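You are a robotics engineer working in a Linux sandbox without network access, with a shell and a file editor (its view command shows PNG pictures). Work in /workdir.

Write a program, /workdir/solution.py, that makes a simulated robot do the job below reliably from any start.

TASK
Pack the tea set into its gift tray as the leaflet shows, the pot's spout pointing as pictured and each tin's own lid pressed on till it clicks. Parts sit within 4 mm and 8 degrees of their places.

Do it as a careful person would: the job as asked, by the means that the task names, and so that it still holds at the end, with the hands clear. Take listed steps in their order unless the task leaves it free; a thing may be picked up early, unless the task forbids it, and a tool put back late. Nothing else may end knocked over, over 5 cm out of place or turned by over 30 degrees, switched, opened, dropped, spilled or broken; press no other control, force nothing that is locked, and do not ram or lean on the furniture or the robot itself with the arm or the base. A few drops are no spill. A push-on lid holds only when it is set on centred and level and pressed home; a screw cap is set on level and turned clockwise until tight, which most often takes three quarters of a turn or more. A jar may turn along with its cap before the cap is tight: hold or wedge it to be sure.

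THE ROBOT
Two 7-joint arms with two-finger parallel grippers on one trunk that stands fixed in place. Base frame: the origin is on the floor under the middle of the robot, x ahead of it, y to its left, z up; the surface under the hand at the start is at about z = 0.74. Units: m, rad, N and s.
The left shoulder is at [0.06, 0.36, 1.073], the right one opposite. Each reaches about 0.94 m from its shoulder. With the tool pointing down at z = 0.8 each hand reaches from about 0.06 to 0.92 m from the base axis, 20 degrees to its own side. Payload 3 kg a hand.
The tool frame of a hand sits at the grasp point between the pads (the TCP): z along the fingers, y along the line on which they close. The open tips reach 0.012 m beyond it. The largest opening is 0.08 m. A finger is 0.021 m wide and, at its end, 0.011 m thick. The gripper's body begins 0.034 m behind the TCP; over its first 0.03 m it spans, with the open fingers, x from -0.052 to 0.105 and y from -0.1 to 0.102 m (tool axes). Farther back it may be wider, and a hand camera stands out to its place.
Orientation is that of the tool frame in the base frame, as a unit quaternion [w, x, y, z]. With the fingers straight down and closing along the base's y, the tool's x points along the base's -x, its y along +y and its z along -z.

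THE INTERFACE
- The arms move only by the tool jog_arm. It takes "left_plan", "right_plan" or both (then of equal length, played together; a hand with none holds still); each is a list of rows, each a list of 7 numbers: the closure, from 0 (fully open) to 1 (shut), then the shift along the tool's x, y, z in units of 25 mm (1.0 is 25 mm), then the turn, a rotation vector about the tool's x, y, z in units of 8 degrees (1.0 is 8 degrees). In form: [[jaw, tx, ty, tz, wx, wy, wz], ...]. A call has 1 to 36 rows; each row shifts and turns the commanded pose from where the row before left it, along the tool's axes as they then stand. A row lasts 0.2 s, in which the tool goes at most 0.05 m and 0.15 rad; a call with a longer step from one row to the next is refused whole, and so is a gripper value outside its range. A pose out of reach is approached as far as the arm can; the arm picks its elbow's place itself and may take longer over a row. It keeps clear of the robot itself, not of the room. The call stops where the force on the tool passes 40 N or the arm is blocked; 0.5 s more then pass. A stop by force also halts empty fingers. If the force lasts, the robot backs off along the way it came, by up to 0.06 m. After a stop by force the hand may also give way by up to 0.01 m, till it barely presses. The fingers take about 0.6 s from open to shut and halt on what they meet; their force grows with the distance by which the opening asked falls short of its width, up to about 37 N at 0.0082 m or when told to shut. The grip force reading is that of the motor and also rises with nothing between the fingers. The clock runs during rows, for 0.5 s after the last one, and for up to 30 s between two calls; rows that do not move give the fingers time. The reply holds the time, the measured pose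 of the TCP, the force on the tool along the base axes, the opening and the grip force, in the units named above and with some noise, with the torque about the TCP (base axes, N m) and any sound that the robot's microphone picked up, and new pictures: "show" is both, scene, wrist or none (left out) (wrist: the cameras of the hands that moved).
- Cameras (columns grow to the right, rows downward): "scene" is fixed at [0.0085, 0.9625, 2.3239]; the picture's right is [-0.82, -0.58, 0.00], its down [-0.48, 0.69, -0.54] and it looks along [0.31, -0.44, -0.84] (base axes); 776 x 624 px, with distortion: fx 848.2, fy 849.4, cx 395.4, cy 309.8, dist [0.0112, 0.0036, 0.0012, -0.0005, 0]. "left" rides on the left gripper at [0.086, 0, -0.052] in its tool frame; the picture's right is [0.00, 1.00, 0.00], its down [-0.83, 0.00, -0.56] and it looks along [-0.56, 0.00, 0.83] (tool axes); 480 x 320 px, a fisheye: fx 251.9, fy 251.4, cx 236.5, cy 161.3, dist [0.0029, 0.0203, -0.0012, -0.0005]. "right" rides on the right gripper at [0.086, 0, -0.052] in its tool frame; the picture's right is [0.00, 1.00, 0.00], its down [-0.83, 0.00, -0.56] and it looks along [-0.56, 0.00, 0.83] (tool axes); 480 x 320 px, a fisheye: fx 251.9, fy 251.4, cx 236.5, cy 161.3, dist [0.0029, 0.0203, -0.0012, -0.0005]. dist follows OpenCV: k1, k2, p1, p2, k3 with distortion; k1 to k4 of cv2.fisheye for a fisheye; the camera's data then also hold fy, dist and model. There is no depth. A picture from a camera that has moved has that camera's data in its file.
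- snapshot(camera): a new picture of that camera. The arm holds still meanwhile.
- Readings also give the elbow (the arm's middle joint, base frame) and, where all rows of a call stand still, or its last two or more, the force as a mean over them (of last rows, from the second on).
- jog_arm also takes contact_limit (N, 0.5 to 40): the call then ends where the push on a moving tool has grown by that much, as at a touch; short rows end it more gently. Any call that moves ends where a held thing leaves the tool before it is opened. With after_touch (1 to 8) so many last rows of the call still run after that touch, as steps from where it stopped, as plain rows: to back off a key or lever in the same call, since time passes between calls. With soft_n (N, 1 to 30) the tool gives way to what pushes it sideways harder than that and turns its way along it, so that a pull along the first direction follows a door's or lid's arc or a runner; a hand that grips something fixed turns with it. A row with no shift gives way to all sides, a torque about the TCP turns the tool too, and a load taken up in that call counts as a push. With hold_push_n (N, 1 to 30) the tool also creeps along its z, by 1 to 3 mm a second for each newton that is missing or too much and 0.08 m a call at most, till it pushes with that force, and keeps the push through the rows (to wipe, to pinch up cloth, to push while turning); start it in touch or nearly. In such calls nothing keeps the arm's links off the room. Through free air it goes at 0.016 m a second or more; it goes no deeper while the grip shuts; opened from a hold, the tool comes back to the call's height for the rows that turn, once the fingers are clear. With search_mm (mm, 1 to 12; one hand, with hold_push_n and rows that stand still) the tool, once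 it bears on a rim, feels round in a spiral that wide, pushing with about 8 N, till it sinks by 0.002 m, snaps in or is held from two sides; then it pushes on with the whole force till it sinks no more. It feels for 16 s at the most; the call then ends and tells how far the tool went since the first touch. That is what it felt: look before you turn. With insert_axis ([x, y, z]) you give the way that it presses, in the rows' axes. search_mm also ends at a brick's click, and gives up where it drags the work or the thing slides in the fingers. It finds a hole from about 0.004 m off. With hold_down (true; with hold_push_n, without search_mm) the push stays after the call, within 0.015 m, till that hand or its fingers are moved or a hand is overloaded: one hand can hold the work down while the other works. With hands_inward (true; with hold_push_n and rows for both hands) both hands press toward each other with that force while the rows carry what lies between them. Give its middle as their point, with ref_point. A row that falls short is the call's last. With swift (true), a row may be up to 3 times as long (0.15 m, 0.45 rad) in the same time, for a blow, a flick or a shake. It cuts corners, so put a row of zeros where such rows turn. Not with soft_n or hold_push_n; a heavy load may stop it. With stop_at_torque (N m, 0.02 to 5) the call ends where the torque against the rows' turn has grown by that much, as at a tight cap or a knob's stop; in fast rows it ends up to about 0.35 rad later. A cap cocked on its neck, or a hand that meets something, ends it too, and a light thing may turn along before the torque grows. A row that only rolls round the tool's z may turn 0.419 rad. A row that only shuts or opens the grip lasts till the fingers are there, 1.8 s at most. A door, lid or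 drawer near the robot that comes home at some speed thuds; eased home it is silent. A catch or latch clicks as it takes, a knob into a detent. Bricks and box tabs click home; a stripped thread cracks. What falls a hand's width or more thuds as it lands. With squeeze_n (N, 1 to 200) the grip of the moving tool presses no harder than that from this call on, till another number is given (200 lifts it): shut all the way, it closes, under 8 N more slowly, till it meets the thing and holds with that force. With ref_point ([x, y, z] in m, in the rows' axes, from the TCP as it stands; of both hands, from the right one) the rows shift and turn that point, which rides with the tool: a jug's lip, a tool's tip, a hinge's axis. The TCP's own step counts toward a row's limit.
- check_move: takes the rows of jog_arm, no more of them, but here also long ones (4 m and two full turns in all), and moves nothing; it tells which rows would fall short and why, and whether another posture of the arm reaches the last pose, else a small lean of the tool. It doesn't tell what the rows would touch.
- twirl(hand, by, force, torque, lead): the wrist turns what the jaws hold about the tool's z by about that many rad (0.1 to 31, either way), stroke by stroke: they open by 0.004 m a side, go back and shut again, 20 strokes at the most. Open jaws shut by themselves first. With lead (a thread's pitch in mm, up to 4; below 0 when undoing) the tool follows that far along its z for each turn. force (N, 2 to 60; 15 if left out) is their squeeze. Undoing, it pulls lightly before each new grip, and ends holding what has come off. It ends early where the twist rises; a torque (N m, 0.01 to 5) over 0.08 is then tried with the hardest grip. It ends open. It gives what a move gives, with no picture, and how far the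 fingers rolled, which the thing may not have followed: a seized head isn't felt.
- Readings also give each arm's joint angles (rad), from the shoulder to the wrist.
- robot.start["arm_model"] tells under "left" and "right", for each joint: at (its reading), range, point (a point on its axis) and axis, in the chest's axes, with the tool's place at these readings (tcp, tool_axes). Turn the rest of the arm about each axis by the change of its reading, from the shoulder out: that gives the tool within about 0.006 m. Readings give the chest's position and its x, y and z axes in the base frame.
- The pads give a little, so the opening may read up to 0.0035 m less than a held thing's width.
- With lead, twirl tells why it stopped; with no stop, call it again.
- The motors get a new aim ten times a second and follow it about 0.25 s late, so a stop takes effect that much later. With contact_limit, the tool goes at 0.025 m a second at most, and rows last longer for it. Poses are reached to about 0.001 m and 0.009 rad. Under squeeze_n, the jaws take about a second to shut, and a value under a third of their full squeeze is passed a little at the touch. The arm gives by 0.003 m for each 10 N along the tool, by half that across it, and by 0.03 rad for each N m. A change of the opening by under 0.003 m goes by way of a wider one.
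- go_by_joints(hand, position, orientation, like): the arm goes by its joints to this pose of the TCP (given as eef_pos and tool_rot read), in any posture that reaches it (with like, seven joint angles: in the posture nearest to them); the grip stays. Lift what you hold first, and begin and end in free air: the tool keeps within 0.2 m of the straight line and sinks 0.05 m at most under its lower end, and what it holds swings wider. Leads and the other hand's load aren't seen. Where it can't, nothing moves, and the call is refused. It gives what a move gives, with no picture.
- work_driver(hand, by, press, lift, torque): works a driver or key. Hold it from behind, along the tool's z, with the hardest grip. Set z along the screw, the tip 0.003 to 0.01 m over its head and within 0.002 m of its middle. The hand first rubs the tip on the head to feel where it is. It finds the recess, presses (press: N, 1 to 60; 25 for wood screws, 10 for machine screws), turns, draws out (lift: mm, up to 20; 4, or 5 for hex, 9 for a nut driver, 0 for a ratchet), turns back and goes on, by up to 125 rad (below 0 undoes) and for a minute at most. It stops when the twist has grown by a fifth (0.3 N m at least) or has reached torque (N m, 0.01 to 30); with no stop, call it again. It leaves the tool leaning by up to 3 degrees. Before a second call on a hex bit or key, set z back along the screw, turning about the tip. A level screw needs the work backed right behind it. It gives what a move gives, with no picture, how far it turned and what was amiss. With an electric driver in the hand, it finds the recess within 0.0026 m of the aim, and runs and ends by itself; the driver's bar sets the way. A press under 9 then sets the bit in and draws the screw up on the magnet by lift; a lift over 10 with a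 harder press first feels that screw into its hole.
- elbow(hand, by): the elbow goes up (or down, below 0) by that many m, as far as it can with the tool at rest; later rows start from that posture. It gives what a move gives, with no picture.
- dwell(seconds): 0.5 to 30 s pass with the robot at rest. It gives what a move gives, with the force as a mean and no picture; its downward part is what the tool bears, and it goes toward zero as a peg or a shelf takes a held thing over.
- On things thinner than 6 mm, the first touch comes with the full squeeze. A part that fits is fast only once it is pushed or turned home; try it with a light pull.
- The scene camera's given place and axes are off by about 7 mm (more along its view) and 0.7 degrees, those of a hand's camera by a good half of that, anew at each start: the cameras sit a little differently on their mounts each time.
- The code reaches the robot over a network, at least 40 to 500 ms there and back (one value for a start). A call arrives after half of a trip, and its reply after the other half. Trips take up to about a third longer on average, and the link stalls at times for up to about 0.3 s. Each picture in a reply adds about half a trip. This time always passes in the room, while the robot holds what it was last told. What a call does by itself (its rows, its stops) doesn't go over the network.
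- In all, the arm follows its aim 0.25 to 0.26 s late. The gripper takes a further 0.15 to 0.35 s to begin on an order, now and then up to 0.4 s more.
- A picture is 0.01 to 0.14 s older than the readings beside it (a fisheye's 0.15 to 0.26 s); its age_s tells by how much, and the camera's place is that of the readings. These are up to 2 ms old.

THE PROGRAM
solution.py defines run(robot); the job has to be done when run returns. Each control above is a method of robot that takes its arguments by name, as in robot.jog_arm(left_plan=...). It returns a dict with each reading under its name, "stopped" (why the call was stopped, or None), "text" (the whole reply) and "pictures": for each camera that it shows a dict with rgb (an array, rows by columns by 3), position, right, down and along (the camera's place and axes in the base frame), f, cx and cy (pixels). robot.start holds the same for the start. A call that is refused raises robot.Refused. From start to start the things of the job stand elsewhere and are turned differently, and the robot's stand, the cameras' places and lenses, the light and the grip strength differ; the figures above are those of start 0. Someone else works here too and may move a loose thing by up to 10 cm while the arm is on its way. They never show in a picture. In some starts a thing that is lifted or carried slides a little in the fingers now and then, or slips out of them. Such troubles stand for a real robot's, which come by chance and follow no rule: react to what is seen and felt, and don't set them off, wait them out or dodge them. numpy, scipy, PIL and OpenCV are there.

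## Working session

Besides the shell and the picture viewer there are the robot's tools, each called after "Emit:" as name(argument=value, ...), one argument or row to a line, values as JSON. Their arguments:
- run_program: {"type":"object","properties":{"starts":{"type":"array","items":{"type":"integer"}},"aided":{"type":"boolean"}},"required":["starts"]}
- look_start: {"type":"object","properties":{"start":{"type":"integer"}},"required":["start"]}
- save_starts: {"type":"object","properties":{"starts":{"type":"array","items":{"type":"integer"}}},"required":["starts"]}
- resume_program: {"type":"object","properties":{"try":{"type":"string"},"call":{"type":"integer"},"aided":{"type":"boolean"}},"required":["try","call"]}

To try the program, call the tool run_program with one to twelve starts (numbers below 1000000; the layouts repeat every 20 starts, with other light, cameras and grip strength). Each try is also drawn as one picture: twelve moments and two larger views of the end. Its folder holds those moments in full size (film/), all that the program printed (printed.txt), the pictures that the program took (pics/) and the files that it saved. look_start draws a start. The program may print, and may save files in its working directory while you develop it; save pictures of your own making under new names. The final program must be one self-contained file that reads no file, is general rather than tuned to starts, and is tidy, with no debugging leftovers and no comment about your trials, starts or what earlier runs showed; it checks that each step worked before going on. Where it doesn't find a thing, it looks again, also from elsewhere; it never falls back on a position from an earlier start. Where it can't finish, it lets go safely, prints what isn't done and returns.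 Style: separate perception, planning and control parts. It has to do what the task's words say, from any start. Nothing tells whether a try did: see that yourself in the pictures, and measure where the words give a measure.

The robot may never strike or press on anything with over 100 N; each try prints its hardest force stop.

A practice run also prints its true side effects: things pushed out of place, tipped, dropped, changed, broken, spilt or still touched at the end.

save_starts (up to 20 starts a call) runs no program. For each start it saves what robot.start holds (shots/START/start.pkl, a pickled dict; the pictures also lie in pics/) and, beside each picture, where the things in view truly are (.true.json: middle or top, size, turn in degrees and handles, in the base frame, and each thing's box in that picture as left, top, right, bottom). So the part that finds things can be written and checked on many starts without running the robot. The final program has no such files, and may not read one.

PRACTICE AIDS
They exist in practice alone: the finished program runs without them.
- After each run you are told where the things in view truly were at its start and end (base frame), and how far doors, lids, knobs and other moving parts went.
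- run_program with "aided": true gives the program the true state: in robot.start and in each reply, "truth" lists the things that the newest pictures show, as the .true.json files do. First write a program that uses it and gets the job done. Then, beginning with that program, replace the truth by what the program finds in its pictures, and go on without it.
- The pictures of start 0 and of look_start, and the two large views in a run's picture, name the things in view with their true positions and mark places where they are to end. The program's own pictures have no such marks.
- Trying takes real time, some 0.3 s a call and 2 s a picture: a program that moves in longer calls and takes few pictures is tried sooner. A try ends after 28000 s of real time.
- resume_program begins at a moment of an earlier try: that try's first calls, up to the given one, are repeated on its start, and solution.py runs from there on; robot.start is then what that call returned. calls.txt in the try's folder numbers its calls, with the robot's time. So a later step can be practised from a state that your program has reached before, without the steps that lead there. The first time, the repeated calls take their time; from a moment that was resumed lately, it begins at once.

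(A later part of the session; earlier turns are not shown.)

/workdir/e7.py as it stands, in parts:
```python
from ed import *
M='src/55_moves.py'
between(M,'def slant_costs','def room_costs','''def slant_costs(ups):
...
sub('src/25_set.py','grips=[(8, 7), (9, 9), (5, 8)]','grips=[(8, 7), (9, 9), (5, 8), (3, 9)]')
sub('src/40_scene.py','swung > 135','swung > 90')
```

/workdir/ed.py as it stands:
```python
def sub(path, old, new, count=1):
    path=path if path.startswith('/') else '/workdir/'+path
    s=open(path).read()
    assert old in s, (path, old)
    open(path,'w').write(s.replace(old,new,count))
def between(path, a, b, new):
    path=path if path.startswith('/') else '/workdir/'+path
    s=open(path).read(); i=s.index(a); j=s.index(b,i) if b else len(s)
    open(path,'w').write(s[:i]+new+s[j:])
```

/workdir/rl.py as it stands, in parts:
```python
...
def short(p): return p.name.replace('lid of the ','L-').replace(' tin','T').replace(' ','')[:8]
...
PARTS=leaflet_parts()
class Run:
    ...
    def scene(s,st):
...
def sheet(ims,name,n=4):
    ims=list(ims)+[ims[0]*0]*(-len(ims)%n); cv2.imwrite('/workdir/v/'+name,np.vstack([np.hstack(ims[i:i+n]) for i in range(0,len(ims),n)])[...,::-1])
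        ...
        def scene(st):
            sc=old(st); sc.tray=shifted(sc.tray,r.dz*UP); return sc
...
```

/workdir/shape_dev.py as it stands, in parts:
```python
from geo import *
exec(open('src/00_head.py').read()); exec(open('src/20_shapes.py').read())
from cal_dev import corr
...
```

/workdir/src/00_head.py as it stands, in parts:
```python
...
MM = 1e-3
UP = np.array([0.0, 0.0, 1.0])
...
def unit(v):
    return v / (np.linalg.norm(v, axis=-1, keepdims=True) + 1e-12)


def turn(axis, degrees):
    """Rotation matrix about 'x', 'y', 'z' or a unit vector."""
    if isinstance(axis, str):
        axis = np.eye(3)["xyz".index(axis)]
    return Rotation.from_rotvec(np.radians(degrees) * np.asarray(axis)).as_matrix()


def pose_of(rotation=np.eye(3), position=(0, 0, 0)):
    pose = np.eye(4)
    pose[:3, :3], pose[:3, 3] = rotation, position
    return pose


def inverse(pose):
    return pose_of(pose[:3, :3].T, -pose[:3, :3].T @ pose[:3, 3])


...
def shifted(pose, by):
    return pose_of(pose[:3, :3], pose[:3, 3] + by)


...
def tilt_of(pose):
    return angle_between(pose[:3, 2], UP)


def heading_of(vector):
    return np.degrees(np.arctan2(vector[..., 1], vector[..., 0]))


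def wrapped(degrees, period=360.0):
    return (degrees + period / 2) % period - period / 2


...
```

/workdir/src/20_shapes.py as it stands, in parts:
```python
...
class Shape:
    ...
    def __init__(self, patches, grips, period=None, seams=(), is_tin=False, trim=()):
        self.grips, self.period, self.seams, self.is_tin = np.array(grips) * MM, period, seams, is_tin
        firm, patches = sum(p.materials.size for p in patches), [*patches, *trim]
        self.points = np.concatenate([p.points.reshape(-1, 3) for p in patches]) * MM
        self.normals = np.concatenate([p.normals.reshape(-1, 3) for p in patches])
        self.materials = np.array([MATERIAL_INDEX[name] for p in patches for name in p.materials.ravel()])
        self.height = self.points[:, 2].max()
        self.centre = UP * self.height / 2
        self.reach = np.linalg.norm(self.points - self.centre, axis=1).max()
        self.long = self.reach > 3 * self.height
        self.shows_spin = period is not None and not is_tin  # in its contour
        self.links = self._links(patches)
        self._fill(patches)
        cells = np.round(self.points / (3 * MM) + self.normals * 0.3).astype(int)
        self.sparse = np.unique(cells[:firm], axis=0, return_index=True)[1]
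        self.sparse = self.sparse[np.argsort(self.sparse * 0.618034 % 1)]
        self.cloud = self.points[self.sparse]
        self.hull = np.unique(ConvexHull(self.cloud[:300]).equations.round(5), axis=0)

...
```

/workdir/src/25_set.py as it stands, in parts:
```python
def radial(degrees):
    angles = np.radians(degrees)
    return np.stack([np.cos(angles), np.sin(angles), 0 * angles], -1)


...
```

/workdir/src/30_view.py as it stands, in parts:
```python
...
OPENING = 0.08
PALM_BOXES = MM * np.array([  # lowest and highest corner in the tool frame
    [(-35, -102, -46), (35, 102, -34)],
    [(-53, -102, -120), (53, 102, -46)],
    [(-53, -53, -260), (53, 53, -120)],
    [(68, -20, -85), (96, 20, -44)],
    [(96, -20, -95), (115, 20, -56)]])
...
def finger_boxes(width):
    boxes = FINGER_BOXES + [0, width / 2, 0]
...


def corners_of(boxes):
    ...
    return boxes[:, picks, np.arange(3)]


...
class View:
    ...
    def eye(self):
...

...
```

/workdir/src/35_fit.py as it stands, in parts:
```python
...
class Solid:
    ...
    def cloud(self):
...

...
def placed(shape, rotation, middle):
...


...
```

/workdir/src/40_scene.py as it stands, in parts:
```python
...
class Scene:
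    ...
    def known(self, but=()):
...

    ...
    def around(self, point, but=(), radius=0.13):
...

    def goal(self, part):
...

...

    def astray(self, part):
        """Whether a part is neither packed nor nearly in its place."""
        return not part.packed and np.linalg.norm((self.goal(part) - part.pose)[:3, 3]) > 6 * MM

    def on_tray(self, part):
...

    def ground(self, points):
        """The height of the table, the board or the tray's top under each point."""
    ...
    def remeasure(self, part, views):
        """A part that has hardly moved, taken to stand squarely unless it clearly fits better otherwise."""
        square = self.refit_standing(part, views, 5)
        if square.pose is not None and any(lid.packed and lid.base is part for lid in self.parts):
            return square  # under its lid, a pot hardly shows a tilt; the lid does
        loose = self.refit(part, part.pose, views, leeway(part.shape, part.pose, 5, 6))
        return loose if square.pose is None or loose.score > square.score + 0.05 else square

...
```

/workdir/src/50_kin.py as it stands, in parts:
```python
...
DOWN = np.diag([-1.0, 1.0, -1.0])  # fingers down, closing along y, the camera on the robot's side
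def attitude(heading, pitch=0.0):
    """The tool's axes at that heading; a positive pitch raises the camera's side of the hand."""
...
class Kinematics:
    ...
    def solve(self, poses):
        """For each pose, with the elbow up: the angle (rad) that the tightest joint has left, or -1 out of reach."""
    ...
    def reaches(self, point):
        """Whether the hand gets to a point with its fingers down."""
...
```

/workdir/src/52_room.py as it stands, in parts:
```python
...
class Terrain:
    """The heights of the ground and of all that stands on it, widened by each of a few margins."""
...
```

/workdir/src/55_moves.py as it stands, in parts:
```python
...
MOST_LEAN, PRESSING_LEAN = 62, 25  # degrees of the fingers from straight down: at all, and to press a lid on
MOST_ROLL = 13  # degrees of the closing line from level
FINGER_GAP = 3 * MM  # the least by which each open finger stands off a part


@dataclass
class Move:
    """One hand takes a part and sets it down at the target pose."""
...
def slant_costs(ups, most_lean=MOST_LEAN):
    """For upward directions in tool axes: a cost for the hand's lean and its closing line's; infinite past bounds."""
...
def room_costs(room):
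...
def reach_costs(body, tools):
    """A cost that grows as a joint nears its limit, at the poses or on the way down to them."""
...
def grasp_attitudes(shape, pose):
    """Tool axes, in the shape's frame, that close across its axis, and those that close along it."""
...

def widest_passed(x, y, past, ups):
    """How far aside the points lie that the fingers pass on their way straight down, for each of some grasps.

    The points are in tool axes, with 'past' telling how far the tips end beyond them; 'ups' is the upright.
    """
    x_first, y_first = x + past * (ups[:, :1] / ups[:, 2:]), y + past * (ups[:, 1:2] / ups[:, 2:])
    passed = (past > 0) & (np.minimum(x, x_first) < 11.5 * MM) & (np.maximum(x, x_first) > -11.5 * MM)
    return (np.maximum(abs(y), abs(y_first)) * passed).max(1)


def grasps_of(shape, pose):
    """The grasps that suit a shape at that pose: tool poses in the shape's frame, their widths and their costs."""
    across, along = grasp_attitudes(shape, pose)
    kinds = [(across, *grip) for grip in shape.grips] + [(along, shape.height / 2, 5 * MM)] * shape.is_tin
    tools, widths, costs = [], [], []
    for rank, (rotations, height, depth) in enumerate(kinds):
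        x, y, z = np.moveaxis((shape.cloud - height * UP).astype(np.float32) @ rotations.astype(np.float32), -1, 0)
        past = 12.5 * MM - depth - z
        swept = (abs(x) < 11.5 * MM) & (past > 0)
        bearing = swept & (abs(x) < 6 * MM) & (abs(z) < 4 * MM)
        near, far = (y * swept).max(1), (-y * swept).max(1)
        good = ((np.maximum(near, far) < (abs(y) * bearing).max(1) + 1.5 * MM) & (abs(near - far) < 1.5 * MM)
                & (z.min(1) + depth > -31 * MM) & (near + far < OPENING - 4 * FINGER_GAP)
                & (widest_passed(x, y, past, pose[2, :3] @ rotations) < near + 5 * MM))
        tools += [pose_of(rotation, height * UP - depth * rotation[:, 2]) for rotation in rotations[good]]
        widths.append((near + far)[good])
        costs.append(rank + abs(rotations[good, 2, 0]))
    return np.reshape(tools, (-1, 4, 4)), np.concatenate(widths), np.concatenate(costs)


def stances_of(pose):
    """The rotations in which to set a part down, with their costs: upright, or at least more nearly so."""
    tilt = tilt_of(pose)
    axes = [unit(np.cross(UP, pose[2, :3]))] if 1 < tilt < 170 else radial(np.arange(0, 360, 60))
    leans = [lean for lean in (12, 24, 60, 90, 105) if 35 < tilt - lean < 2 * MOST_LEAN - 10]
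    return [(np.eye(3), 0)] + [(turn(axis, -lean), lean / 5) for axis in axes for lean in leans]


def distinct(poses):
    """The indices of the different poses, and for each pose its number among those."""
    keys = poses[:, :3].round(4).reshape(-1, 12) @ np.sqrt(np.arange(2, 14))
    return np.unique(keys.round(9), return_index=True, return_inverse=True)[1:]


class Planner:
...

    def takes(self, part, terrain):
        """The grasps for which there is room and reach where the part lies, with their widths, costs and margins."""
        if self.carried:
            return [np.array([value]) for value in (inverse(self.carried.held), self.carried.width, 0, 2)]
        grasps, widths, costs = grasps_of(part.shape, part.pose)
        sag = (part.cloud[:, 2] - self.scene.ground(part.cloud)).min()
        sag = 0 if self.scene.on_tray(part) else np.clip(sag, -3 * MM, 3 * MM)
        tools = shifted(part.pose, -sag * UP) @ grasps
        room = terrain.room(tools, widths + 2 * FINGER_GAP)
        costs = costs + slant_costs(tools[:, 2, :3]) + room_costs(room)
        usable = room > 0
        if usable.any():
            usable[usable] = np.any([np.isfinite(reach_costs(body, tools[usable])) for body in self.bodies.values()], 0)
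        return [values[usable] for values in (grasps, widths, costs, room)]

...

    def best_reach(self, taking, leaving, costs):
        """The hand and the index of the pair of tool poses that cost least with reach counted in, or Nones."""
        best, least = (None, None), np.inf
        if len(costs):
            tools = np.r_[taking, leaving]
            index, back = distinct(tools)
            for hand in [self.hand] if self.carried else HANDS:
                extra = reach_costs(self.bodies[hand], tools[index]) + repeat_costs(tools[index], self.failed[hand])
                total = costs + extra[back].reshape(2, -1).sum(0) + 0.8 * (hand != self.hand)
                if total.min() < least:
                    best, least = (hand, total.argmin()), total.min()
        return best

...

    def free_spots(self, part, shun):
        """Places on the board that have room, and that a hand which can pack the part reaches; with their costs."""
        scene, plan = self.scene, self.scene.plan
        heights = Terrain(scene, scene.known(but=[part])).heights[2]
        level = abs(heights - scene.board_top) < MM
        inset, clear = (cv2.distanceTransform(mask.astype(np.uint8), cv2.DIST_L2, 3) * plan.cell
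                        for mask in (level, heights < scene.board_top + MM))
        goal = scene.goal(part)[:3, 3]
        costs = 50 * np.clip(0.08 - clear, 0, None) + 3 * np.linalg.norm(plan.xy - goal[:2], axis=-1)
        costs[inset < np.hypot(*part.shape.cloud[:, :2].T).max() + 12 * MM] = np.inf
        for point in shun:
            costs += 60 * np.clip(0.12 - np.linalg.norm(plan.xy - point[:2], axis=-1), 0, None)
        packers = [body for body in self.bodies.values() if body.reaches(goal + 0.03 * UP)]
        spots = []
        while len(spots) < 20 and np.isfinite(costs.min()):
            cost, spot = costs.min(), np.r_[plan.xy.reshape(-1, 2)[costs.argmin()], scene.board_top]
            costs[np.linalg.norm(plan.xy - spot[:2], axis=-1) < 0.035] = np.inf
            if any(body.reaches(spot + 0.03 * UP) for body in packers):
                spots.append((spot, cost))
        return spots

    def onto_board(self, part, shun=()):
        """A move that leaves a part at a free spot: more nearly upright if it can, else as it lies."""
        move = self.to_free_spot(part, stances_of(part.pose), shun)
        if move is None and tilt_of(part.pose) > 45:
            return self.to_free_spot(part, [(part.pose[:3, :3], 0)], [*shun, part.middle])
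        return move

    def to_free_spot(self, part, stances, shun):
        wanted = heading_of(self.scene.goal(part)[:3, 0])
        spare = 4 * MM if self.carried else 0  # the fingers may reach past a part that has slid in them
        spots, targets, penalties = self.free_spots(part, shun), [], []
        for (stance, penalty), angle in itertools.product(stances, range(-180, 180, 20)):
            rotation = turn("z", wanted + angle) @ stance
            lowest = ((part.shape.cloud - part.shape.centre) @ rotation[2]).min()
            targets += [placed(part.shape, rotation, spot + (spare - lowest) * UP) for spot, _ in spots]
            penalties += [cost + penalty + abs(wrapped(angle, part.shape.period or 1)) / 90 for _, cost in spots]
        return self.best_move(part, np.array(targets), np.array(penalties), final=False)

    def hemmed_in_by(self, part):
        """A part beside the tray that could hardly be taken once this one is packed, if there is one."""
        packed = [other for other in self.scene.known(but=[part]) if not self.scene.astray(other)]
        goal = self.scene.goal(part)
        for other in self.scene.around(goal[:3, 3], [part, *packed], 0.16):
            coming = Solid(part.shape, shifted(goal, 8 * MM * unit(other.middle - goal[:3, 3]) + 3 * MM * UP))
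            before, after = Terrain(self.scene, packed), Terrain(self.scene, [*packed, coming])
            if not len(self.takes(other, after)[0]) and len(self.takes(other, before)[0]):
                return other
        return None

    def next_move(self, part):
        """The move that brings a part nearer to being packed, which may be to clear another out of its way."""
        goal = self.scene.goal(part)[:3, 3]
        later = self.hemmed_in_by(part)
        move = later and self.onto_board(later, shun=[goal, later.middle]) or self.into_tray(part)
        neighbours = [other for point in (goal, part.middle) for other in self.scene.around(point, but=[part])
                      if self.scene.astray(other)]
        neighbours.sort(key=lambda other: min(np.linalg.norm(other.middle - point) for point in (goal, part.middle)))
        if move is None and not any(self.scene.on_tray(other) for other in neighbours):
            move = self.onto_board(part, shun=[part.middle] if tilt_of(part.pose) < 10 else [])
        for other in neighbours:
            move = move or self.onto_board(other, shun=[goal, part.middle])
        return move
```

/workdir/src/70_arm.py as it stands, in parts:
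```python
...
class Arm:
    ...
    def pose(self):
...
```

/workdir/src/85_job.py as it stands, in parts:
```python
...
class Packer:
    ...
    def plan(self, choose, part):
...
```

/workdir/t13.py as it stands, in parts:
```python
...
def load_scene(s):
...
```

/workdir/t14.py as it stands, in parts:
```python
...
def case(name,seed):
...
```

```bash
cd /workdir && cat > e8.py <<'E'
from ed import *
f='src/55_moves.py'
between(f,'def widest_passed','def distinct','''def widest_passed(x, y, past, ups):
    """How far aside the points lie that the fingers pass on their way straight down, for each of some grasps.

    The points are in tool axes, with 'past' telling how far the tips end beyond them; 'ups' is the upright.
    """
    x_first, y_first = x + past * (ups[:, :1] / ups[:, 2:]), y + past * (ups[:, 1:2] / ups[:, 2:])
    passed = (past > 0) & (np.minimum(x, x_first) < HALF_FINGER) & (np.maximum(x, x_first) > -HALF_FINGER)
    return (np.maximum(abs(y), abs(y_first)) * passed).max(1)


def in_tool_axes(points, rotations):
    """The points' x, y and z for each of some attitudes of the tool."""
    return np.moveaxis(points.astype(np.float32) @ rotations.astype(np.float32), -1, 0)


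def firm_grasps(shape, pose):
    """The grasps that suit a shape at that pose: tool poses in the shape's frame, their widths and their costs."""
    across, along = grasp_attitudes(shape, pose)
    kinds = [(across, *grip) for grip in shape.grips] + [(along, shape.height / 2, 5 * MM)] * shape.is_tin
    tools, widths, costs = [], [], []
    for rank, (rotations, height, depth) in enumerate(kinds):
        x, y, z = in_tool_axes(shape.cloud - height * UP, rotations)
        past = TIPS - depth - z
        swept = (abs(x) < HALF_FINGER) & (past > 0)
        bearing = swept & (abs(x) < 6 * MM) & (abs(z) < 4 * MM)
        near, far = (y * swept).max(1), (-y * swept).max(1)
        good = ((np.maximum(near, far) < (abs(y) * bearing).max(1) + 1.5 * MM) & (abs(near - far) < 1.5 * MM)
                & (past.max(1) < FINGER_LENGTH) & (near + far < OPENING - 4 * FINGER_GAP)
                & (widest_passed(x, y, past, pose[2, :3] @ rotations) < near + 5 * MM))
        tools += [pose_of(rotation, height * UP - depth * rotation[:, 2]) for rotation in rotations[good]]
        widths.append((near + far)[good])
        costs.append(rank + abs(rotations[good, 2, 0]))
    return np.reshape(tools, (-1, 4, 4)), np.concatenate(widths), np.concatenate(costs)


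def first_touch(x, y, past):
    """Where a pad closing from +y meets points: its y, the touch's x and 'past', and the steepness of the flank."""
    reach = np.where((abs(x) < HALF_FINGER) & (past > 0), y, -1)
    side = reach.max(1)
    touched = reach > side[:, None] - 0.7 * MM
    flank = np.where((abs(x) < HALF_FINGER + 5 * MM) & (past > -5 * MM), y, -1).max(1) - side
    return side, np.c_[(x * touched).sum(1), (past * touched).sum(1)] / touched.sum(1)[:, None], flank / (5 * MM)


def pinches(shape, pose):
    """Grasps from all round above that hold by friction alone, for a part that lies too awkwardly for a firm one."""
    headings = heading_of(pose[:3, 0]) + (np.array([0, 180]) if shape.long else np.arange(0, 360, 12))
    angles = list(itertools.product(headings, range(-60, 61, 12), (0, -10, 10)))
    rotations = pose[:3, :3].T @ Rotation.from_euler("ZYX", angles, degrees=True).as_matrix() @ DOWN
    rotations = rotations[np.isfinite(slant_costs(pose[2, :3] @ rotations))]
    across, y, z = in_tool_axes(shape.cloud - shape.centre, rotations)
    tools, widths, costs = [], [], []
    for aside, depth in itertools.product(MM * np.array([0, -7, 7]), MM * np.array([3, 8, 14])):
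        x, past = across - aside, TIPS - depth - z
        (near, one, steep), (far, other, also_steep) = first_touch(x, y, past), first_touch(x, -y, past)
        width, middle = near + far, (near - far) / 2
        slope = np.max([steep, also_steep, np.linalg.norm(one - other, axis=1) / np.maximum(width, MM)], axis=0)
        good = ((slope < 0.45) & (np.maximum(one, other)[:, 1] < 19 * MM) & (past.max(1) < FINGER_LENGTH)
                & (width > 9 * MM) & (width < OPENING - 4 * FINGER_GAP)
                & (widest_passed(x, y - middle[:, None], past, pose[2, :3] @ rotations) < width / 2 + 5 * MM))
        tools += [pose_of(rotation, shape.centre + rotation @ (aside, offset, -depth))
                  for rotation, offset in zip(rotations[good], middle[good])]
        widths.append(width[good])
        costs.append(10 * slope[good] + (abs(aside) + depth) / (5 * MM))
    return np.reshape(tools, (-1, 4, 4)), np.concatenate(widths), np.concatenate(costs)


def stances_of(part, all_round):
    """The rotations in which to set a part down, with their costs: upright, or at least more nearly so.

    From a slight lean a part rights itself. It leans the way it does now, or any way if 'all_round'.
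    """
    tilt = tilt_of(part.pose)
    slight = [lean for lean in (12, 24, 36) if lean < 0.75 * part.shape.tipping]
    steep = [lean for lean in (60, 90, 105) if 35 < tilt - lean < 2 * MOST_LEAN - 10]
    axes = [unit(np.cross(UP, part.pose[2, :3]))] if 1 < tilt < 170 else radial(np.arange(0, 360, 60))
    if all_round:
        leans = [*itertools.product(radial(np.arange(0, 360, 30)), slight), *itertools.product(axes, steep)]
    else:
        leans = itertools.product(axes, [lean for lean in slight if 35 < tilt - lean < 2 * MOST_LEAN] + steep)
    return [(np.eye(3), 0)] + [(turn(axis, -lean), lean / 5) for axis, lean in leans]


''')
sub(f,'''FINGER_GAP = 3 * MM  # the least by which each open finger stands off a part
''','''FINGER_GAP = 3 * MM  # the least by which each open finger stands off a part
HALF_FINGER, TIPS, FINGER_LENGTH = 11.5 * MM, 12.5 * MM, 43.5 * MM  # half its width; its end beyond the TCP; free length
HAND_CORNERS = np.c_[corners_of(np.r_[PALM_BOXES, finger_boxes(0)]).reshape(-1, 3), np.ones(88)]
''')
between(f,'    def takes(','    def best_reach','''    def takes(self, part, terrain, grasps_of=firm_grasps):
        """The grasps for which there is room and reach where the part lies, with their widths, costs and margins."""
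        if self.carried:
            return [np.array([value]) for value in (inverse(self.carried.held), self.carried.width, 0, 2)]
        grasps, widths, costs = grasps_of(part.shape, part.pose)
        sag = (part.cloud[:, 2] - self.scene.ground(part.cloud)).min()
        sag = 0 if self.scene.on_tray(part) else np.clip(sag, -3 * MM, 3 * MM)
        tools = shifted(part.pose, -sag * UP) @ grasps
        room = terrain.room(tools, widths + 2 * FINGER_GAP)
        costs = costs + slant_costs(tools[:, 2, :3]) + room_costs(room)
        usable = room > 0
        if usable.any():
            usable[usable] = np.any([np.isfinite(reach_costs(body, tools[usable])) for body in self.bodies.values()], 0)
        return [values[usable] for values in (grasps, widths, costs, room)]

    def pairings(self, part, grasps, costs, targets, penalties, final):
        """Indices of targets and of grasps that keep the hand above the board, and their costs; the cheapest first."""
        levels, which = np.unique(targets[:, 2].round(6), axis=0, return_inverse=True)
        rows = levels @ grasps
        slants = slant_costs(rows[..., :3], PRESSING_LEAN if final and part.clicks else MOST_LEAN)
        slants[np.min([rows @ corner for corner in HAND_CORNERS], axis=0) < self.scene.board_top + MM] = np.inf
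        least = np.full(len(levels), np.inf)
        np.minimum.at(least, which, penalties)
        best = (costs[:, None] + slants + least).min(1)
        kept = np.argsort(best)[:min(np.isfinite(best).sum(), 3_000_000 // len(targets))]
        fronts = grasps[kept, :3, 0]
        alike = targets[:, :3, :3].reshape(-1, 9) @ ((fronts @ part.pose[:3, :3].T)[..., None] * fronts[:, None]).reshape(-1, 9).T
        pairs = (costs[kept] + slants[kept].T)[which] + penalties[:, None] + 0.2 * (1 - alike)
        order = np.flatnonzero(np.isfinite(pairs))
        order = order[np.argsort(pairs.flat[order])[:30000]]
        target, grasp = np.unravel_index(order, pairs.shape)
        return target, kept[grasp], pairs.flat[order]

    def best_move(self, part, targets, penalties, final, grasps_of=firm_grasps):
        """The cheapest pairing of a grasp and a target for which there is room and reach at both ends."""
        terrain = Terrain(self.scene, self.scene.known(but=[part]))
        grasps, widths, costs, rooms = self.takes(part, terrain, grasps_of)
        if not len(grasps) or not len(targets):
            return None
        pairings = self.pairings(part, grasps, costs, targets, penalties, final)
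        for first in range(0, len(pairings[0]), 3000):
            target, grasp, total = (values[first:first + 3000] for values in pairings)
            leaving = targets[target] @ grasps[grasp]
            index, back = distinct(leaving)
            room = terrain.room(leaving[index], widths[grasp][index] + 2 * FINGER_GAP)[back]
            total = total + room_costs(room)
            fitting = np.argsort(total)[:(room > 0).sum()]
            for group in np.split(fitting, [300]):
                hand, best = self.best_reach(part.pose @ grasps[grasp[group]], leaving[group], total[group])
                if hand:
                    k = group[best]
                    gaps = [FINGER_GAP + (margin - 2) * MM / 2 for margin in (rooms[grasp[k]], room[k])]
                    held, width = inverse(grasps[grasp[k]]), widths[grasp[k]]
                    return Move(part, hand, held, width, gaps, targets[target[k]], final)
        return None

''')
between(f,'    def onto_board(','    def hemmed_in_by','''    def onto_board(self, part, shun=()):
        """A move that leaves a part at a free spot: more nearly upright if it can, else as it lies."""
        options = [(firm_grasps, stances_of(part, False), shun), (pinches, stances_of(part, True), shun)]
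        if tilt_of(part.pose) > 30:
            as_it_lies = [(part.pose[:3, :3], 0)], [*shun, part.middle]
            options += [(firm_grasps, *as_it_lies), (pinches, *as_it_lies)]
        return next(filter(None, (self.to_free_spot(part, *option) for option in options)), None)

    def to_free_spot(self, part, grasps_of, stances, shun):
        wanted = heading_of(self.scene.goal(part)[:3, 0])
        spare = 4 * MM if self.carried else 0  # the fingers may reach past a part that has slid in them
        spots, targets, penalties = self.free_spots(part, shun), [], []
        for (stance, penalty), angle in itertools.product(stances, range(-180, 180, 20)):
            rotation = turn("z", wanted + angle) @ stance
            lowest = ((part.shape.cloud - part.shape.centre) @ rotation[2]).min()
            targets += [placed(part.shape, rotation, spot + (spare - lowest) * UP) for spot, _ in spots]
            penalties += [cost + penalty + abs(wrapped(angle, part.shape.period or 1)) / 90 for _, cost in spots]
        return self.best_move(part, np.array(targets), np.array(penalties), False, grasps_of)

''')
sub(f,'costs += 60 * np.clip(0.12 - np.linalg.norm(plan.xy - point[:2], axis=-1), 0, None)','costs += 60 * np.clip(0.12 - np.linalg.norm(plan.xy - point[:2], axis=-1), 0, None)')
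sub(f,'''for other in self.scene.around(point, but=[part])
''','''for other in self.scene.around(point, [part], 0.11)
''')
f='src/20_shapes.py'
sub(f,'''        self.hull = np.unique''','''        foot = self.cloud[self.cloud[:, 2] < 0.3 * MM]
        self.tipping = np.degrees(np.arctan2(foot[:, 1].max(), self.cloud[:, 2].mean()))  # the lean at which it topples
        self.hull = np.unique''')
E
cat ed.py; python e8.py && python -c "
from rl import *
print([(short(p),round(p.shape.tipping)) for p in PARTS])
print([(short(p),len(p.shape.cloud)) for p in PARTS])"
```

```text
def sub(path, old, new, count=1):
    path=path if path.startswith('/') else '/workdir/'+path
    s=open(path).read()
    assert old in s, (path, old)
    open(path,'w').write(s.replace(old,new,count))
def between(path, a, b, new):
    path=path if path.startswith('/') else '/workdir/'+path
    s=open(path).read(); i=s.index(a); j=s.index(b,i) if b else len(s)
    open(path,'w').write(s[:i]+new+s[j:])
[('pot', 37), ('L-pot', 55), ('jug', 33), ('redT', 39), ('greenT', 39), ('blackT', 39), ('L-redT', 64), ('L-greenT', 64), ('L-blackT', 64), ('scoop', 33), ('tortoise', 54), ('cup1(gre', 32), ('cup2(whi', 32), ('cup3(blu', 32), ('cup4(blu', 32), ('cup5(whi', 32), ('cup6(gre', 32)]
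[('pot', 2040), ('L-pot', 490), ('jug', 1919), ('redT', 866), ('greenT', 866), ('blackT', 866), ('L-redT', 626), ('L-greenT', 626), ('L-blackT', 626), ('scoop', 952), ('tortoise', 714), ('cup1(gre', 1090), ('cup2(whi', 1090), ('cup3(blu', 1090), ('cup4(blu', 1090), ('cup5(whi', 1090), ('cup6(gre', 1090)]
```

```bash
cd /workdir && sed -i 's/lean < 0.75 \* part.shape.tipping/lean < 0.8 * part.shape.tipping/' src/55_moves.py && (V=1 timeout 570 python t14.py pot,L-pot 16 > o1.txt 2>&1 &) ; timeout 570 python t14.py L-gre,scoop,torto,cup 16 > o2.txt 2>&1; sleep 5; cat o1.txt o2.txt
```

```text
   pot 0 z16T t14 OK 1s (-10/-5>5/-0)
   pot 1 z0 t60 OK 7s (37/8>-10/-10)ob33t24>0 (10/-0>10/0)
   pot 2 z0 t50 OK 6s (0/-0>43/-2)ob12t12>0 (10/-0>10/0)
   pot 3 z0 t30 OK 1s (15/-0>-15/0)
   pot 4 z0 t60 OK 7s (-24/0>31/-1)ob25t24>0 (10/-0>10/0)
   pot 5 z-0 t60 OK 5s (12/0>-37/1)ob24t24>0 (0/-0>0/0)
   pot 6 z15T t40 OK 5s (-0/-0>29/0)ob24t24>0 (-0/-0>0/0)
   pot 7 z-0 t60 OK 5s (24/-0>-21/-9)ob30t24>0 (0/-0>0/0)
   pot 8 z-0 t94 OK 5s (-37/-8>53/0)ob22t24>0 (-0/0>0/0)
   pot 9 z-0 t60 OK 5s (48/0>-9/4)ob16t12>0 (0/0>0/0)
   pot 10 z16T t49 OK 1s (49/-0>0/0)
   pot 11 z-0 t67 OK 4s (-37/-8>14/2)ob24t24>0 (-0/-0>0/0)
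   pot 12 z17T t12 OK 1s (12/2>0/0)
   pot 13 z11 t31 OK 1s (21/0>-10/-0)
   pot 14 z7T t73 OK 5s (-36/0>35/-11)ob35t24>0 (0/0>0/0)
   pot 15 z7T t32 OK 1s (32/5>0/0)
pot 16 of 16 [12, 14, 30, 31, 32, 40, 49, 50, 60, 60, 60, 60, 60, 67, 73, 94]
   L-pot 0 z7T t14 OK 1s (-14/0>0/0)
   L-pot 1 z9 t19 OK 1s (-4/0>15/0)
   L-pot 2 z19T t45 OK 1s (45/-0>0/0)
   L-pot 3 z19T t80 OK 1s (55/0>-25/-0)
   L-pot 4 z0 t24 OK 1s (24/-0>0/0)
   L-pot 5 z0 t25 OK 1s (25/-0>0/0)
   L-pot 6 z7T t53 OK 1s (43/-0>-10/0)
   L-pot 7 z19T t134 OK 4s (54/-0>-20/-0)t60>0 (0/0>0/0)
   L-pot 8 z7T t45 OK 1s (25/0>-20/-0)
   L-pot 9 z0 t65 OK 0s (55/-0>-10/0)
   L-pot 10 z19T t134 OK 4s (48/0>-26/-6)ob5t60>0 (0/0>0/0)
   L-pot 11 z0 t82 OK 4s (-32/-0>26/-0)t24>0 (0/-0>0/0)
   L-pot 12 z-12 t11 OK 1s (6/0>-5/0)
   L-pot 13 z7T t37 OK 1s (-32/-0>5/-0)
   L-pot 14 z7T t12 OK 1s (-12/0>0/0)
   L-pot 15 z19T t134 OK 6s (36/-0>-38/-0)t60>0 (-0/-0>0/0)
L-pot 16 of 16 [11, 12, 14, 19, 24, 25, 37, 45, 45, 53, 65, 80, 82, 134, 134, 134]
   L-gre 0 z20T t78 FAIL 7s NONE
   L-gre 15 z21T t76 FAIL 4s NONE
L-gre 14 of 16 [21, 22, 38, 38, 41, 41, 74, 76, 78, 79, 89, 89, 89, 89, 89, 89]
   scoop 0 z0 t38 OK 10s (-10/10>-5/-5)ob27t24>24 (0/0>0/-0)ob24t24>24 (0/-0>0/-0)ob24t24>24 (0/-0>0/-0)ob24t24>10 (10/10>0/0)
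   scoop 4 z14T t34 FAIL 1s NONE
   scoop 5 z11T t43 FAIL 2s NONE
   scoop 6 z-0T t55 FAIL 13s (61/-5>8/7)ob28t24>24 (-0/0>-0/0)ob24t24>24 (-0/-0>-0/-0)ob24t24>24 (-0/-0>-0/-0)ob24t24>24 (-0/-0>-0/-0)ob24t24>24 (-0/-0>-0/-0)ob24t24>24 (-0/-0>-0/
   scoop 10 z13T t26 FAIL 14s (12/-0>12/-2)ob26t24>24 (0/0>0/0)ob24t24>24 (0/0>0/0)ob24t24>24 (0/0>0/0)ob24t24>24 (0/0>0/0)ob24t24>24 (0/0>0/0)ob24t24>24 (0/0>0/0)ob24t24>24 LOOP
   scoop 12 z-0 t37 FAIL 13s (26/-9>13/6)ob28t24>24 (-0/0>-0/0)ob24t24>24 (-0/-0>-0/-0)ob24t24>24 (-0/-0>-0/-0)ob24t24>24 (-0/-0>-0/-0)ob24t24>24 (-0/-0>-0/-0)ob24t24>24 (-0/-0>-0
scoop 11 of 16 [10, 12, 12, 21, 21, 26, 27, 31, 34, 37, 38, 39, 41, 42, 43, 55]
torto 16 of 16 [19, 29, 34, 34, 40, 80, 90, 90, 90, 90, 90, 90, 90, 92, 121, 165]
   cup 14 z19T t180 FAIL 9s NONE
cup 15 of 16 [16, 17, 62, 62, 62, 62, 62, 63, 70, 72, 81, 85, 86, 89, 157, 180]
```

```bash
cd /workdir && python - <<'E'
from ed import *
sub('src/55_moves.py','return [(np.eye(3), 0)] + [(turn(axis, -lean), lean / 5) for axis, lean in leans]','return [(np.eye(3), 0)] + [(turn(axis, -lean), lean / (2.5 if all_round else 5)) for axis, lean in leans]')
E
cat > a91.py <<'E'
from t14 import *
import t14
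ims=[]
for name,seed in [('L-gre',0),('L-gre',15),('scoop',4),('scoop',5),('cup',14)]:
    sc,pl,p,w=t14.case(name,seed); T=Terrain(sc,sc.known([p]))
    for g in (firm_grasps,pinches):
        G,W,C=g(p.shape,p.pose); room=T.room(p.pose@G,W+2*FINGER_GAP) if len(G) else np.zeros(0)
        print(name,seed,g.__name__,len(G),(room>0).sum(),len(pl.takes(p,T,g)[0]))
    im=np.zeros((400,400,3),np.uint8)
    for q in sc.known():
        c=q.cloud; c=c[np.argsort(c[:,2])]
        for a in c:
            u=((a[:2]-p.middle[:2])*2000+200).astype(int); k=int(np.clip((a[2]-.75)*3500,30,255)); cv2.circle(im,(int(u[0]),int(u[1])),2,(k,k,k) if q is not p else (k,40,40),-1)
    ims.append(im)
sheet(ims,'a.png',3)
E
python a91.py
```

```text
L-gre 0 firm_grasps 584 0 0
L-gre 0 pinches 4200 0 0
L-gre 15 firm_grasps 600 0 0
L-gre 15 pinches 4226 0 0
scoop 4 firm_grasps 54 0 0
scoop 4 pinches 228 0 0
scoop 5 firm_grasps 46 0 0
scoop 5 pinches 242 0 0
cup 14 firm_grasps 2642 0 0
cup 14 pinches 6782 95 82
```

View /workdir/v/a.png

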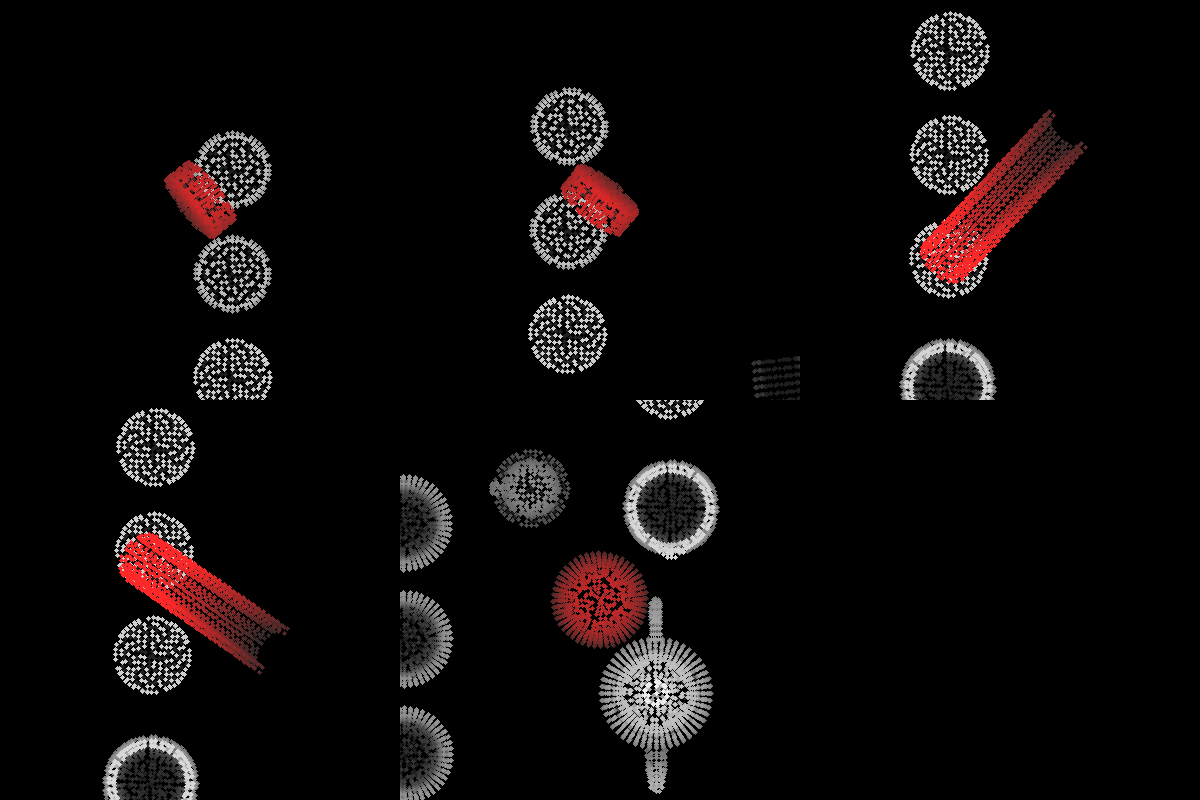

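```bash
cd /workdir && python - <<'E'
from ed import *
f='src/55_moves.py'
sub(f,'''    for aside, depth in itertools.product(MM * np.array([0, -7, 7]), MM * np.array([3, 8, 14])):''','''    asides = (0, -15, 15, -30, 30) if shape.long else (0, -7, 7)
    for aside, depth in MM * np.array(list(itertools.product(asides, (3, 8, 14)))):''')
sub(f,'''        for other in neighbours:
            move = move or self.onto_board(other, shun=[goal, part.middle])
''','''        wedging = [other for other in self.scene.around(part.middle, [part], 0.045) if other.packed and not self.scene.covered(other)]
        for other in neighbours + wedging * (tilt_of(part.pose) > 10):
            move = move or self.onto_board(other, shun=[goal, part.middle])
''')
f='src/40_scene.py'
sub(f,'''    def astray(self, part):''','''    def covered(self, part):
        """Whether a loose lid is packed on a part."""
        return any(lid.packed and lid.base is part for lid in self.parts)

    def astray(self, part):''')
sub(f,'if square.pose is not None and any(lid.packed and lid.base is part for lid in self.parts):','if square.pose is not None and self.covered(part):')
E
cat > a92.py <<'E'
from t14 import *
import t14
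sc,pl,p,w=t14.case('cup',14); T=Terrain(sc,sc.known([p])); print(tilt_of(p.pose),p.middle,len(pl.free_spots(p,[])))
G,W,C,R=pl.takes(p,T,pinches); t=p.pose@G
print(np.c_[180-np.array([tilt_of(x) for x in t]),(t[:,2,3]-p.cloud[:,2].min())/MM,W/MM,C,R][np.argsort(C)[:10]])
print({h:np.isfinite(reach_costs(b,t)).sum() for h,b in pl.bodies.items()})
print(pl.onto_board(p))
E
python a92.py
```

```text
179.76374776534465 [0.47 0.32 0.79] 0
[[ 0.   24.88 42.07  7.06  2.  ]
 [ 0.   24.88 42.07  7.06  2.  ]
 [ 0.   30.88 39.05  7.13  4.  ]
 [ 0.   30.88 39.05  7.13  4.  ]
 [12.   29.12 39.05  7.56  6.  ]
 [12.   29.12 39.05  7.56  6.  ]
 [ 0.   19.88 43.12  7.86  2.  ]
 [ 0.   19.88 43.12  7.86  2.  ]
 [12.   23.25 42.07  8.92  2.  ]
 [12.   23.25 42.07  8.92  2.  ]]
{'left': np.int64(47), 'right': np.int64(55)}
None
```

```bash
cd /workdir && sed -n 60,115p src/50_kin.py; cat >> a92.py <<'E'
print(short(p),sc.goal(p)[:3,3],{h:b.reaches(sc.goal(p)[:3,3]+.03*UP) for h,b in pl.bodies.items()})
for s in range(20):
    sc,pl=load_scene(s); print(s,[(short(p),len(pl.free_spots(p,[]))) for p in sc.parts if len(pl.free_spots(p,[]))<5])
E
python a92.py | tail -21
```

```text
            away = (wrist_of(poses[:-1]) - shoulder) * (1, 1, 0)
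            lacking = self.KEEP_OFF + 0.025 - np.linalg.norm(away, axis=1, keepdims=True)
            poses[:-1, :3, 3] += unit(away) * np.clip(lacking, 0, None) * (distance > 0.1)
        return list(poses)

    def forward(self, joints):
        """For rows of joint angles: the tool's axes and place, and each joint's axis and a point on it."""
        rotation, shift = np.tile(np.eye(3), (len(joints), 1, 1)), np.zeros((len(joints), 3))
        axes, points = [], []
        for axis, point, angle in zip(self.axes, self.points, (joints - self.zero).T[..., None, None]):
            axes.append(rotation @ axis)
            points.append(rotation @ point + shift)
            cross = np.array([[0, -axis[2], axis[1]], [axis[2], 0, -axis[0]], [-axis[1], axis[0], 0]])
            rotation = rotation @ (np.eye(3) + np.sin(angle) * cross + (1 - np.cos(angle)) * (cross @ cross))
            shift = points[-1] - rotation @ point
        return rotation @ self.tool[:3, :3], rotation @ self.tool[:3, 3] + shift, np.stack(axes, 1), np.stack(points, 1)

    def plain_posture(self, poses):
        """Rough joint angles for poses, with the elbow up and in line with the hand."""
        bearing = np.radians(self.bearing(poses[:, :3, 3]))
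        joints = np.tile([0, 0.4, 0, 1.9, 0, 0.85, 0], (len(poses), 1))
        joints[:, 0] = -self.side * bearing
        joints[:, 6] = self.side * (np.radians(self.roll(poses)) - bearing)
        return joints

    def solve(self, poses):
        """For each pose, with the elbow up: the angle (rad) that the tightest joint has left, or -1 out of reach."""
        poses = np.asarray(poses)
        joints = self.plain_posture(poses)
        ease = np.array([1, 1, 0.4, 1, 1, 1, 1])
        left = np.arange(len(poses))
        for _ in range(25):
            rotations, places, axes, points = self.forward(joints[left])
            spin = np.cross(rotations, poses[left, :3, :3], axis=1).sum(-1) / 2
            miss = np.c_[poses[left, :3, 3] - places, 0.3 * spin]
            columns = np.dstack([np.cross(axes, places[:, None] - points), 0.3 * axes]) * ease[:, None]
            gram = columns.transpose(0, 2, 1) @ columns + 2e-4 * np.eye(6)
            step = (columns @ np.linalg.solve(gram, miss[..., None]))[..., 0] * ease
            joints[left] += step / np.maximum(1, abs(step).max(1, keepdims=True) / 0.35)
            joints[:, 3] = np.maximum(joints[:, 3], self.STRETCHED)
            left = left[np.linalg.norm(miss, axis=1) > 2 * MM]
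            if not len(left):
                break
        spare = np.minimum(joints - self.limits[0], self.limits[1] - joints)
        spare[:, 3] = np.minimum(spare[:, 3], joints[:, 3] - self.STRETCHED)
        spare[:, 5] = np.minimum(spare[:, 5], joints[:, 5])
        spare[left] = -1.0
        room = np.linalg.norm((wrist_of(poses) - self.other_shoulder)[:, :2], axis=1) - self.KEEP_OFF
        return np.minimum(spare.min(1), 3 * room)

    def reaches(self, point):
        """Whether the hand gets to a point with its fingers down."""
        return self.solve([pose_of(attitude(self.bearing(point)), point)])[0] > 0.1
cup4(blu [0.38 0.23 0.76] {'left': np.False_, 'right': np.False_}
0 [('scoop', 1)]
1 [('scoop', 2)]
2 [('scoop', 2), ('cup1(gre', 0), ('cup2(whi', 0), ('cup3(blu', 0), ('cup4(blu', 0)]
3 [('cup1(gre', 0), ('cup2(whi', 0)]
4 [('scoop', 2)]
5 [('scoop', 2), ('cup1(gre', 0), ('cup2(whi', 0), ('cup3(blu', 0), ('cup4(blu', 0)]
6 [('scoop', 2), ('cup1(gre', 0), ('cup2(whi', 0), ('cup3(blu', 0)]
7 [('pot', 2), ('scoop', 1)]
8 [('scoop', 3)]
9 [('pot', 2), ('scoop', 0), ('cup1(gre', 0), ('cup2(whi', 0)]
10 [('scoop', 1)]
11 [('scoop', 2), ('cup1(gre', 0), ('cup2(whi', 0), ('cup3(blu', 0)]
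12 [('pot', 1), ('scoop', 1), ('cup1(gre', 0), ('cup2(whi', 0)]
13 [('scoop', 2), ('cup1(gre', 0), ('cup2(whi', 0), ('cup3(blu', 0)]
14 [('scoop', 0)]
15 [('scoop', 4)]
16 [('cup1(gre', 0), ('cup2(whi', 0)]
17 []
18 [('scoop', 1), ('cup1(gre', 0), ('cup2(whi', 0), ('cup3(blu', 0), ('cup4(blu', 0)]
19 [('scoop', 2)]
```

```bash
cd /workdir && python - <<'E'
from ed import *
f='src/50_kin.py'
between(f,'    def reaches(self',None,'''    def reaches(self, point, pitches=(0,)):
        """Whether the hand gets to a point with its fingers down, or at one of the given pitches."""
        return (self.solve([pose_of(attitude(self.bearing(point), pitch), point) for pitch in pitches]) > 0.1).any()
''')
f='src/55_moves.py'
sub(f,'costs[inset < np.hypot(*part.shape.cloud[:, :2].T).max() + 12 * MM] = np.inf','costs[inset < part.shape.cloud[:, 1].max() + 12 * MM] = np.inf')
sub(f,'if body.reaches(goal + 0.03 * UP)]','if body.reaches(goal + 0.03 * UP, (0, 15, 30))]')
sub(f,'''    def free_spots(self, part, shun):''','''    def free_spots(self, part, terrain, shun):''')
sub(f,'''        heights = Terrain(scene, scene.known(but=[part])).heights[2]
''','''        heights = terrain.heights[2]
''')
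between(f,'    def to_free_spot(','    def hemmed_in_by','''    def to_free_spot(self, part, grasps_of, stances, shun):
        scene, shape = self.scene, part.shape
        terrain = Terrain(scene, scene.known(but=[part]))
        wanted = heading_of(scene.goal(part)[:3, 0])
        spare = 4 * MM if self.carried else 0  # the fingers may reach past a part that has slid in them
        spots, targets, penalties = self.free_spots(part, terrain, shun), [], []
        for (stance, penalty), angle in itertools.product(stances, range(-180, 180, 20)):
            rotation = turn("z", wanted + angle) @ stance
            points = (shape.cloud - shape.centre) @ rotation.T
            for spot, cost in spots:
                if abs(terrain.heights[10][scene.plan.index(spot + points[:150])] - scene.board_top).max() < MM:
                    targets.append(placed(shape, rotation, spot + (spare - points[:, 2].min()) * UP))
                    penalties.append(cost + penalty + abs(wrapped(angle, shape.period or 1)) / 90)
        return self.best_move(part, np.array(targets), np.array(penalties), False, grasps_of)

''')
E
(timeout 500 python t7.py 0 1 2 3 4 5 6 7 8 9 > t7a.txt 2>&1 &) ; timeout 500 python t7.py 10 11 12 13 14 15 16 17 18 19 > t7b.txt 2>&1; sleep 10; diff <(cat t7a_old.txt t7b_old.txt | cut -d' ' -f1,3- | tr ' ' '\n') <(cat t7a.txt t7b.txt | cut -d' ' -f1,3- | tr ' ' '\n') | grep '^[<>]' | tr '\n' ' '; cut -d' ' -f1,2 t7a.txt t7b.txt | tr '\n' ' '
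```

```text
< 0 < ~redT:r(-16>58)[g3/7]t86>12 < ~scoop:lt0>0 < L-redT:l[g7/3] < L-greenT:r[g7/3] < L-blackT:r[g7/4] < 1 < blackT:r(-20>0) < L-redT:r[g7/4] < L-greenT:r(-17>0)[g5/4] < L-blackT:r[g7/4] < cup4(blu:l(-23>35) < 2 < ~scoop:lt0>0 < ~blackT:r(-24>53)t89>12 < L-redT:l[g7/4] < L-greenT:l[g7/4] < L-blackT:l[g7/4] < tortoise:l(10>10) < cup1(gre:l(20>20) < cup2(whi:l(20>20) < cup3(blu:l(10>10) < 3 < pot:r(54>0) < blackT:r(10>10) < L-redT:r[g7/3] < L-greenT:r[g7/4] < L-blackT:r[g5/4] < cup1(gre:l(10>10) < cup2(whi:l(20>20) < cup5(whi:l(30>30) < 4 < ~scoop:lt0>0 < L-redT:r[g7/3] < L-greenT:r[g7/4] < L-blackT:r(-19>0)[g7/4] < scoop:r[g7/4] < 5 < L-redT:l[g7/4] < L-greenT:l(10>10)[g7/4] < L-blackT:l[g7/4] < scoop:l[g7/4] < 6 < ~scoop:lt0>0 < L-redT:l(24>-5)[g5/4] < L-greenT:l[g7/3] < L-blackT:r[g5/4] < cup5(whi:l(10>10) < 7 < ~scoop:lt0>0 < L-redT:r[g7/4] < L-greenT:l[g7/3] < L-blackT:r(10>10)[g7/4] < ~tortoise:l(20>20)t0>0 < cup2(whi:l(20>20) < cup5(whi:l(10>10) < 8 < ~scoop:r(30>30)t0>0 < L-redT:r[g7/4] < L-greenT:r[g7/4] < L-blackT:r[g7/4] < 9 < pot:r(10>10) < ~scoop:l(10>10)t0>0 < ~greenT:r(43>-38)t93>12 < blackT:r(30>30) < L-redT:r(10>10)[g7/4] < L-greenT:r[g7/4] < L-blackT:l[g7/4] < cup1(gre:l(10>10) < cup2(whi:l(20>20) < cup5(whi:l(-10>-10) < 10 < ~scoop:lt0>0 < redT:r(-9>10) < ~blackT:r(44>-33)t89>12 < L-redT:r(21>-10)[g7/4] < L-greenT:r[g7/3] < L-blackT:r(-14>25)[g5/4] < 11 < pot:r(10>10) < ~scoop:lt0>0 < L-redT:r(20>-5)[g5/4] < L-greenT:r(-16>0)[g7/4] < L-blackT:l[g5/3] < ~tortoise:l(-26>46)[g3/7]t129>60 < tortoise:r(50>-10) < cup1(gre:l(20>20) < cup2(whi:l(-10>-10) < cup4(blu:l(20>20) < 12 < pot:r(10>10) < ~scoop:rt0>0 < blackT:r(-33>55) < L-redT:l[g7/4] < L-greenT:l[g7/4] < L-blackT:l[g7/4] < cup1(gre:l(-10>-10) < cup5(whi:l(30>30) < 13 < ~scoop:lt0>0 < greenT:r(55>-40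)[g5/3] < L-redT:r[g7/4] < L-greenT:l[g7/4] < L-blackT:l[g7/3] < 14 < L-pot:r(31>0) < ~scoop:lt0>0 < blackT:r(10>10) < L-redT:r[g7/4] < L-greenT:r(7>20)[g7/4] < L-blackT:r(-29>0)[g7/4] < cup5(whi:l(-35>30) < 15 < ~greenT:r(52>-35)t87>0 < L-redT:l[g7/3] < L-greenT:r[g7/4] < L-blackT:r[g7/4] < 16 < pot:r(-22>5) < ~scoop:r(-10>-10)t0>0 < redT:r(10>10) < ~greenT:r(-31>60)t91>0 < blackT:l(-10>-10) < L-redT:l[g7/3] < L-greenT:r(20>20)[g7/4] < L-blackT:r(31>10)[g5/4] < scoop:r[g7/4] < cup1(gre:l(10>10) < cup3(blu:l(30>30) < 17 < L-pot:l(7>-5) < ~scoop:lt0>0 < ~redT:r(34>-43)t89>12 < L-redT:l[g7/3] < L-greenT:l[g7/4] < L-blackT:l[g7/3] < scoop:l[g7/4] < 18 < ~scoop:lt0>0 < L-redT:r(-10>-10)[g7/3] < L-greenT:l(10>10)[g7/4] < L-blackT:r(-24>10)[g5/4] < ~tortoise:r(15>40)[g4/7]t25>0 < cup1(gre:l(20>20) < cup2(whi:l(-20>-20) < cup3(blu:l(10>10) < cup5(whi:l(-10>-10) < 19 < ~redT:r(-14>56)t90>24 < ~greenT:r(25>-41)t90>24 < L-redT:r[g7/4] < L-greenT:r[g7/4] < L-blackT:r[g7/4] < ~scoop:l(-20>-20)t0>0 > Traceback > recent > call > last): >  > File > "/workdir/t7.py", > line > 28, > in > <module> >  >  >  > m=pl.next_move(p) >  > File > "<string>", > line > 1835, > in > next_move > TypeError: > multiply > sequence > by > non-int > of > type > 'numpy.bool' > Traceback > recent > call > last): >  > File > "/workdir/t7.py", > line > 28, > in > <module> >  >  >  > m=pl.next_move(p) >  > File > "<string>", > line > 1835, > in > next_move > TypeError: > multiply > sequence > by > non-int > of > type > 'numpy.bool' Traceback (most       TypeError: can't Traceback (most       TypeError: can't 
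```

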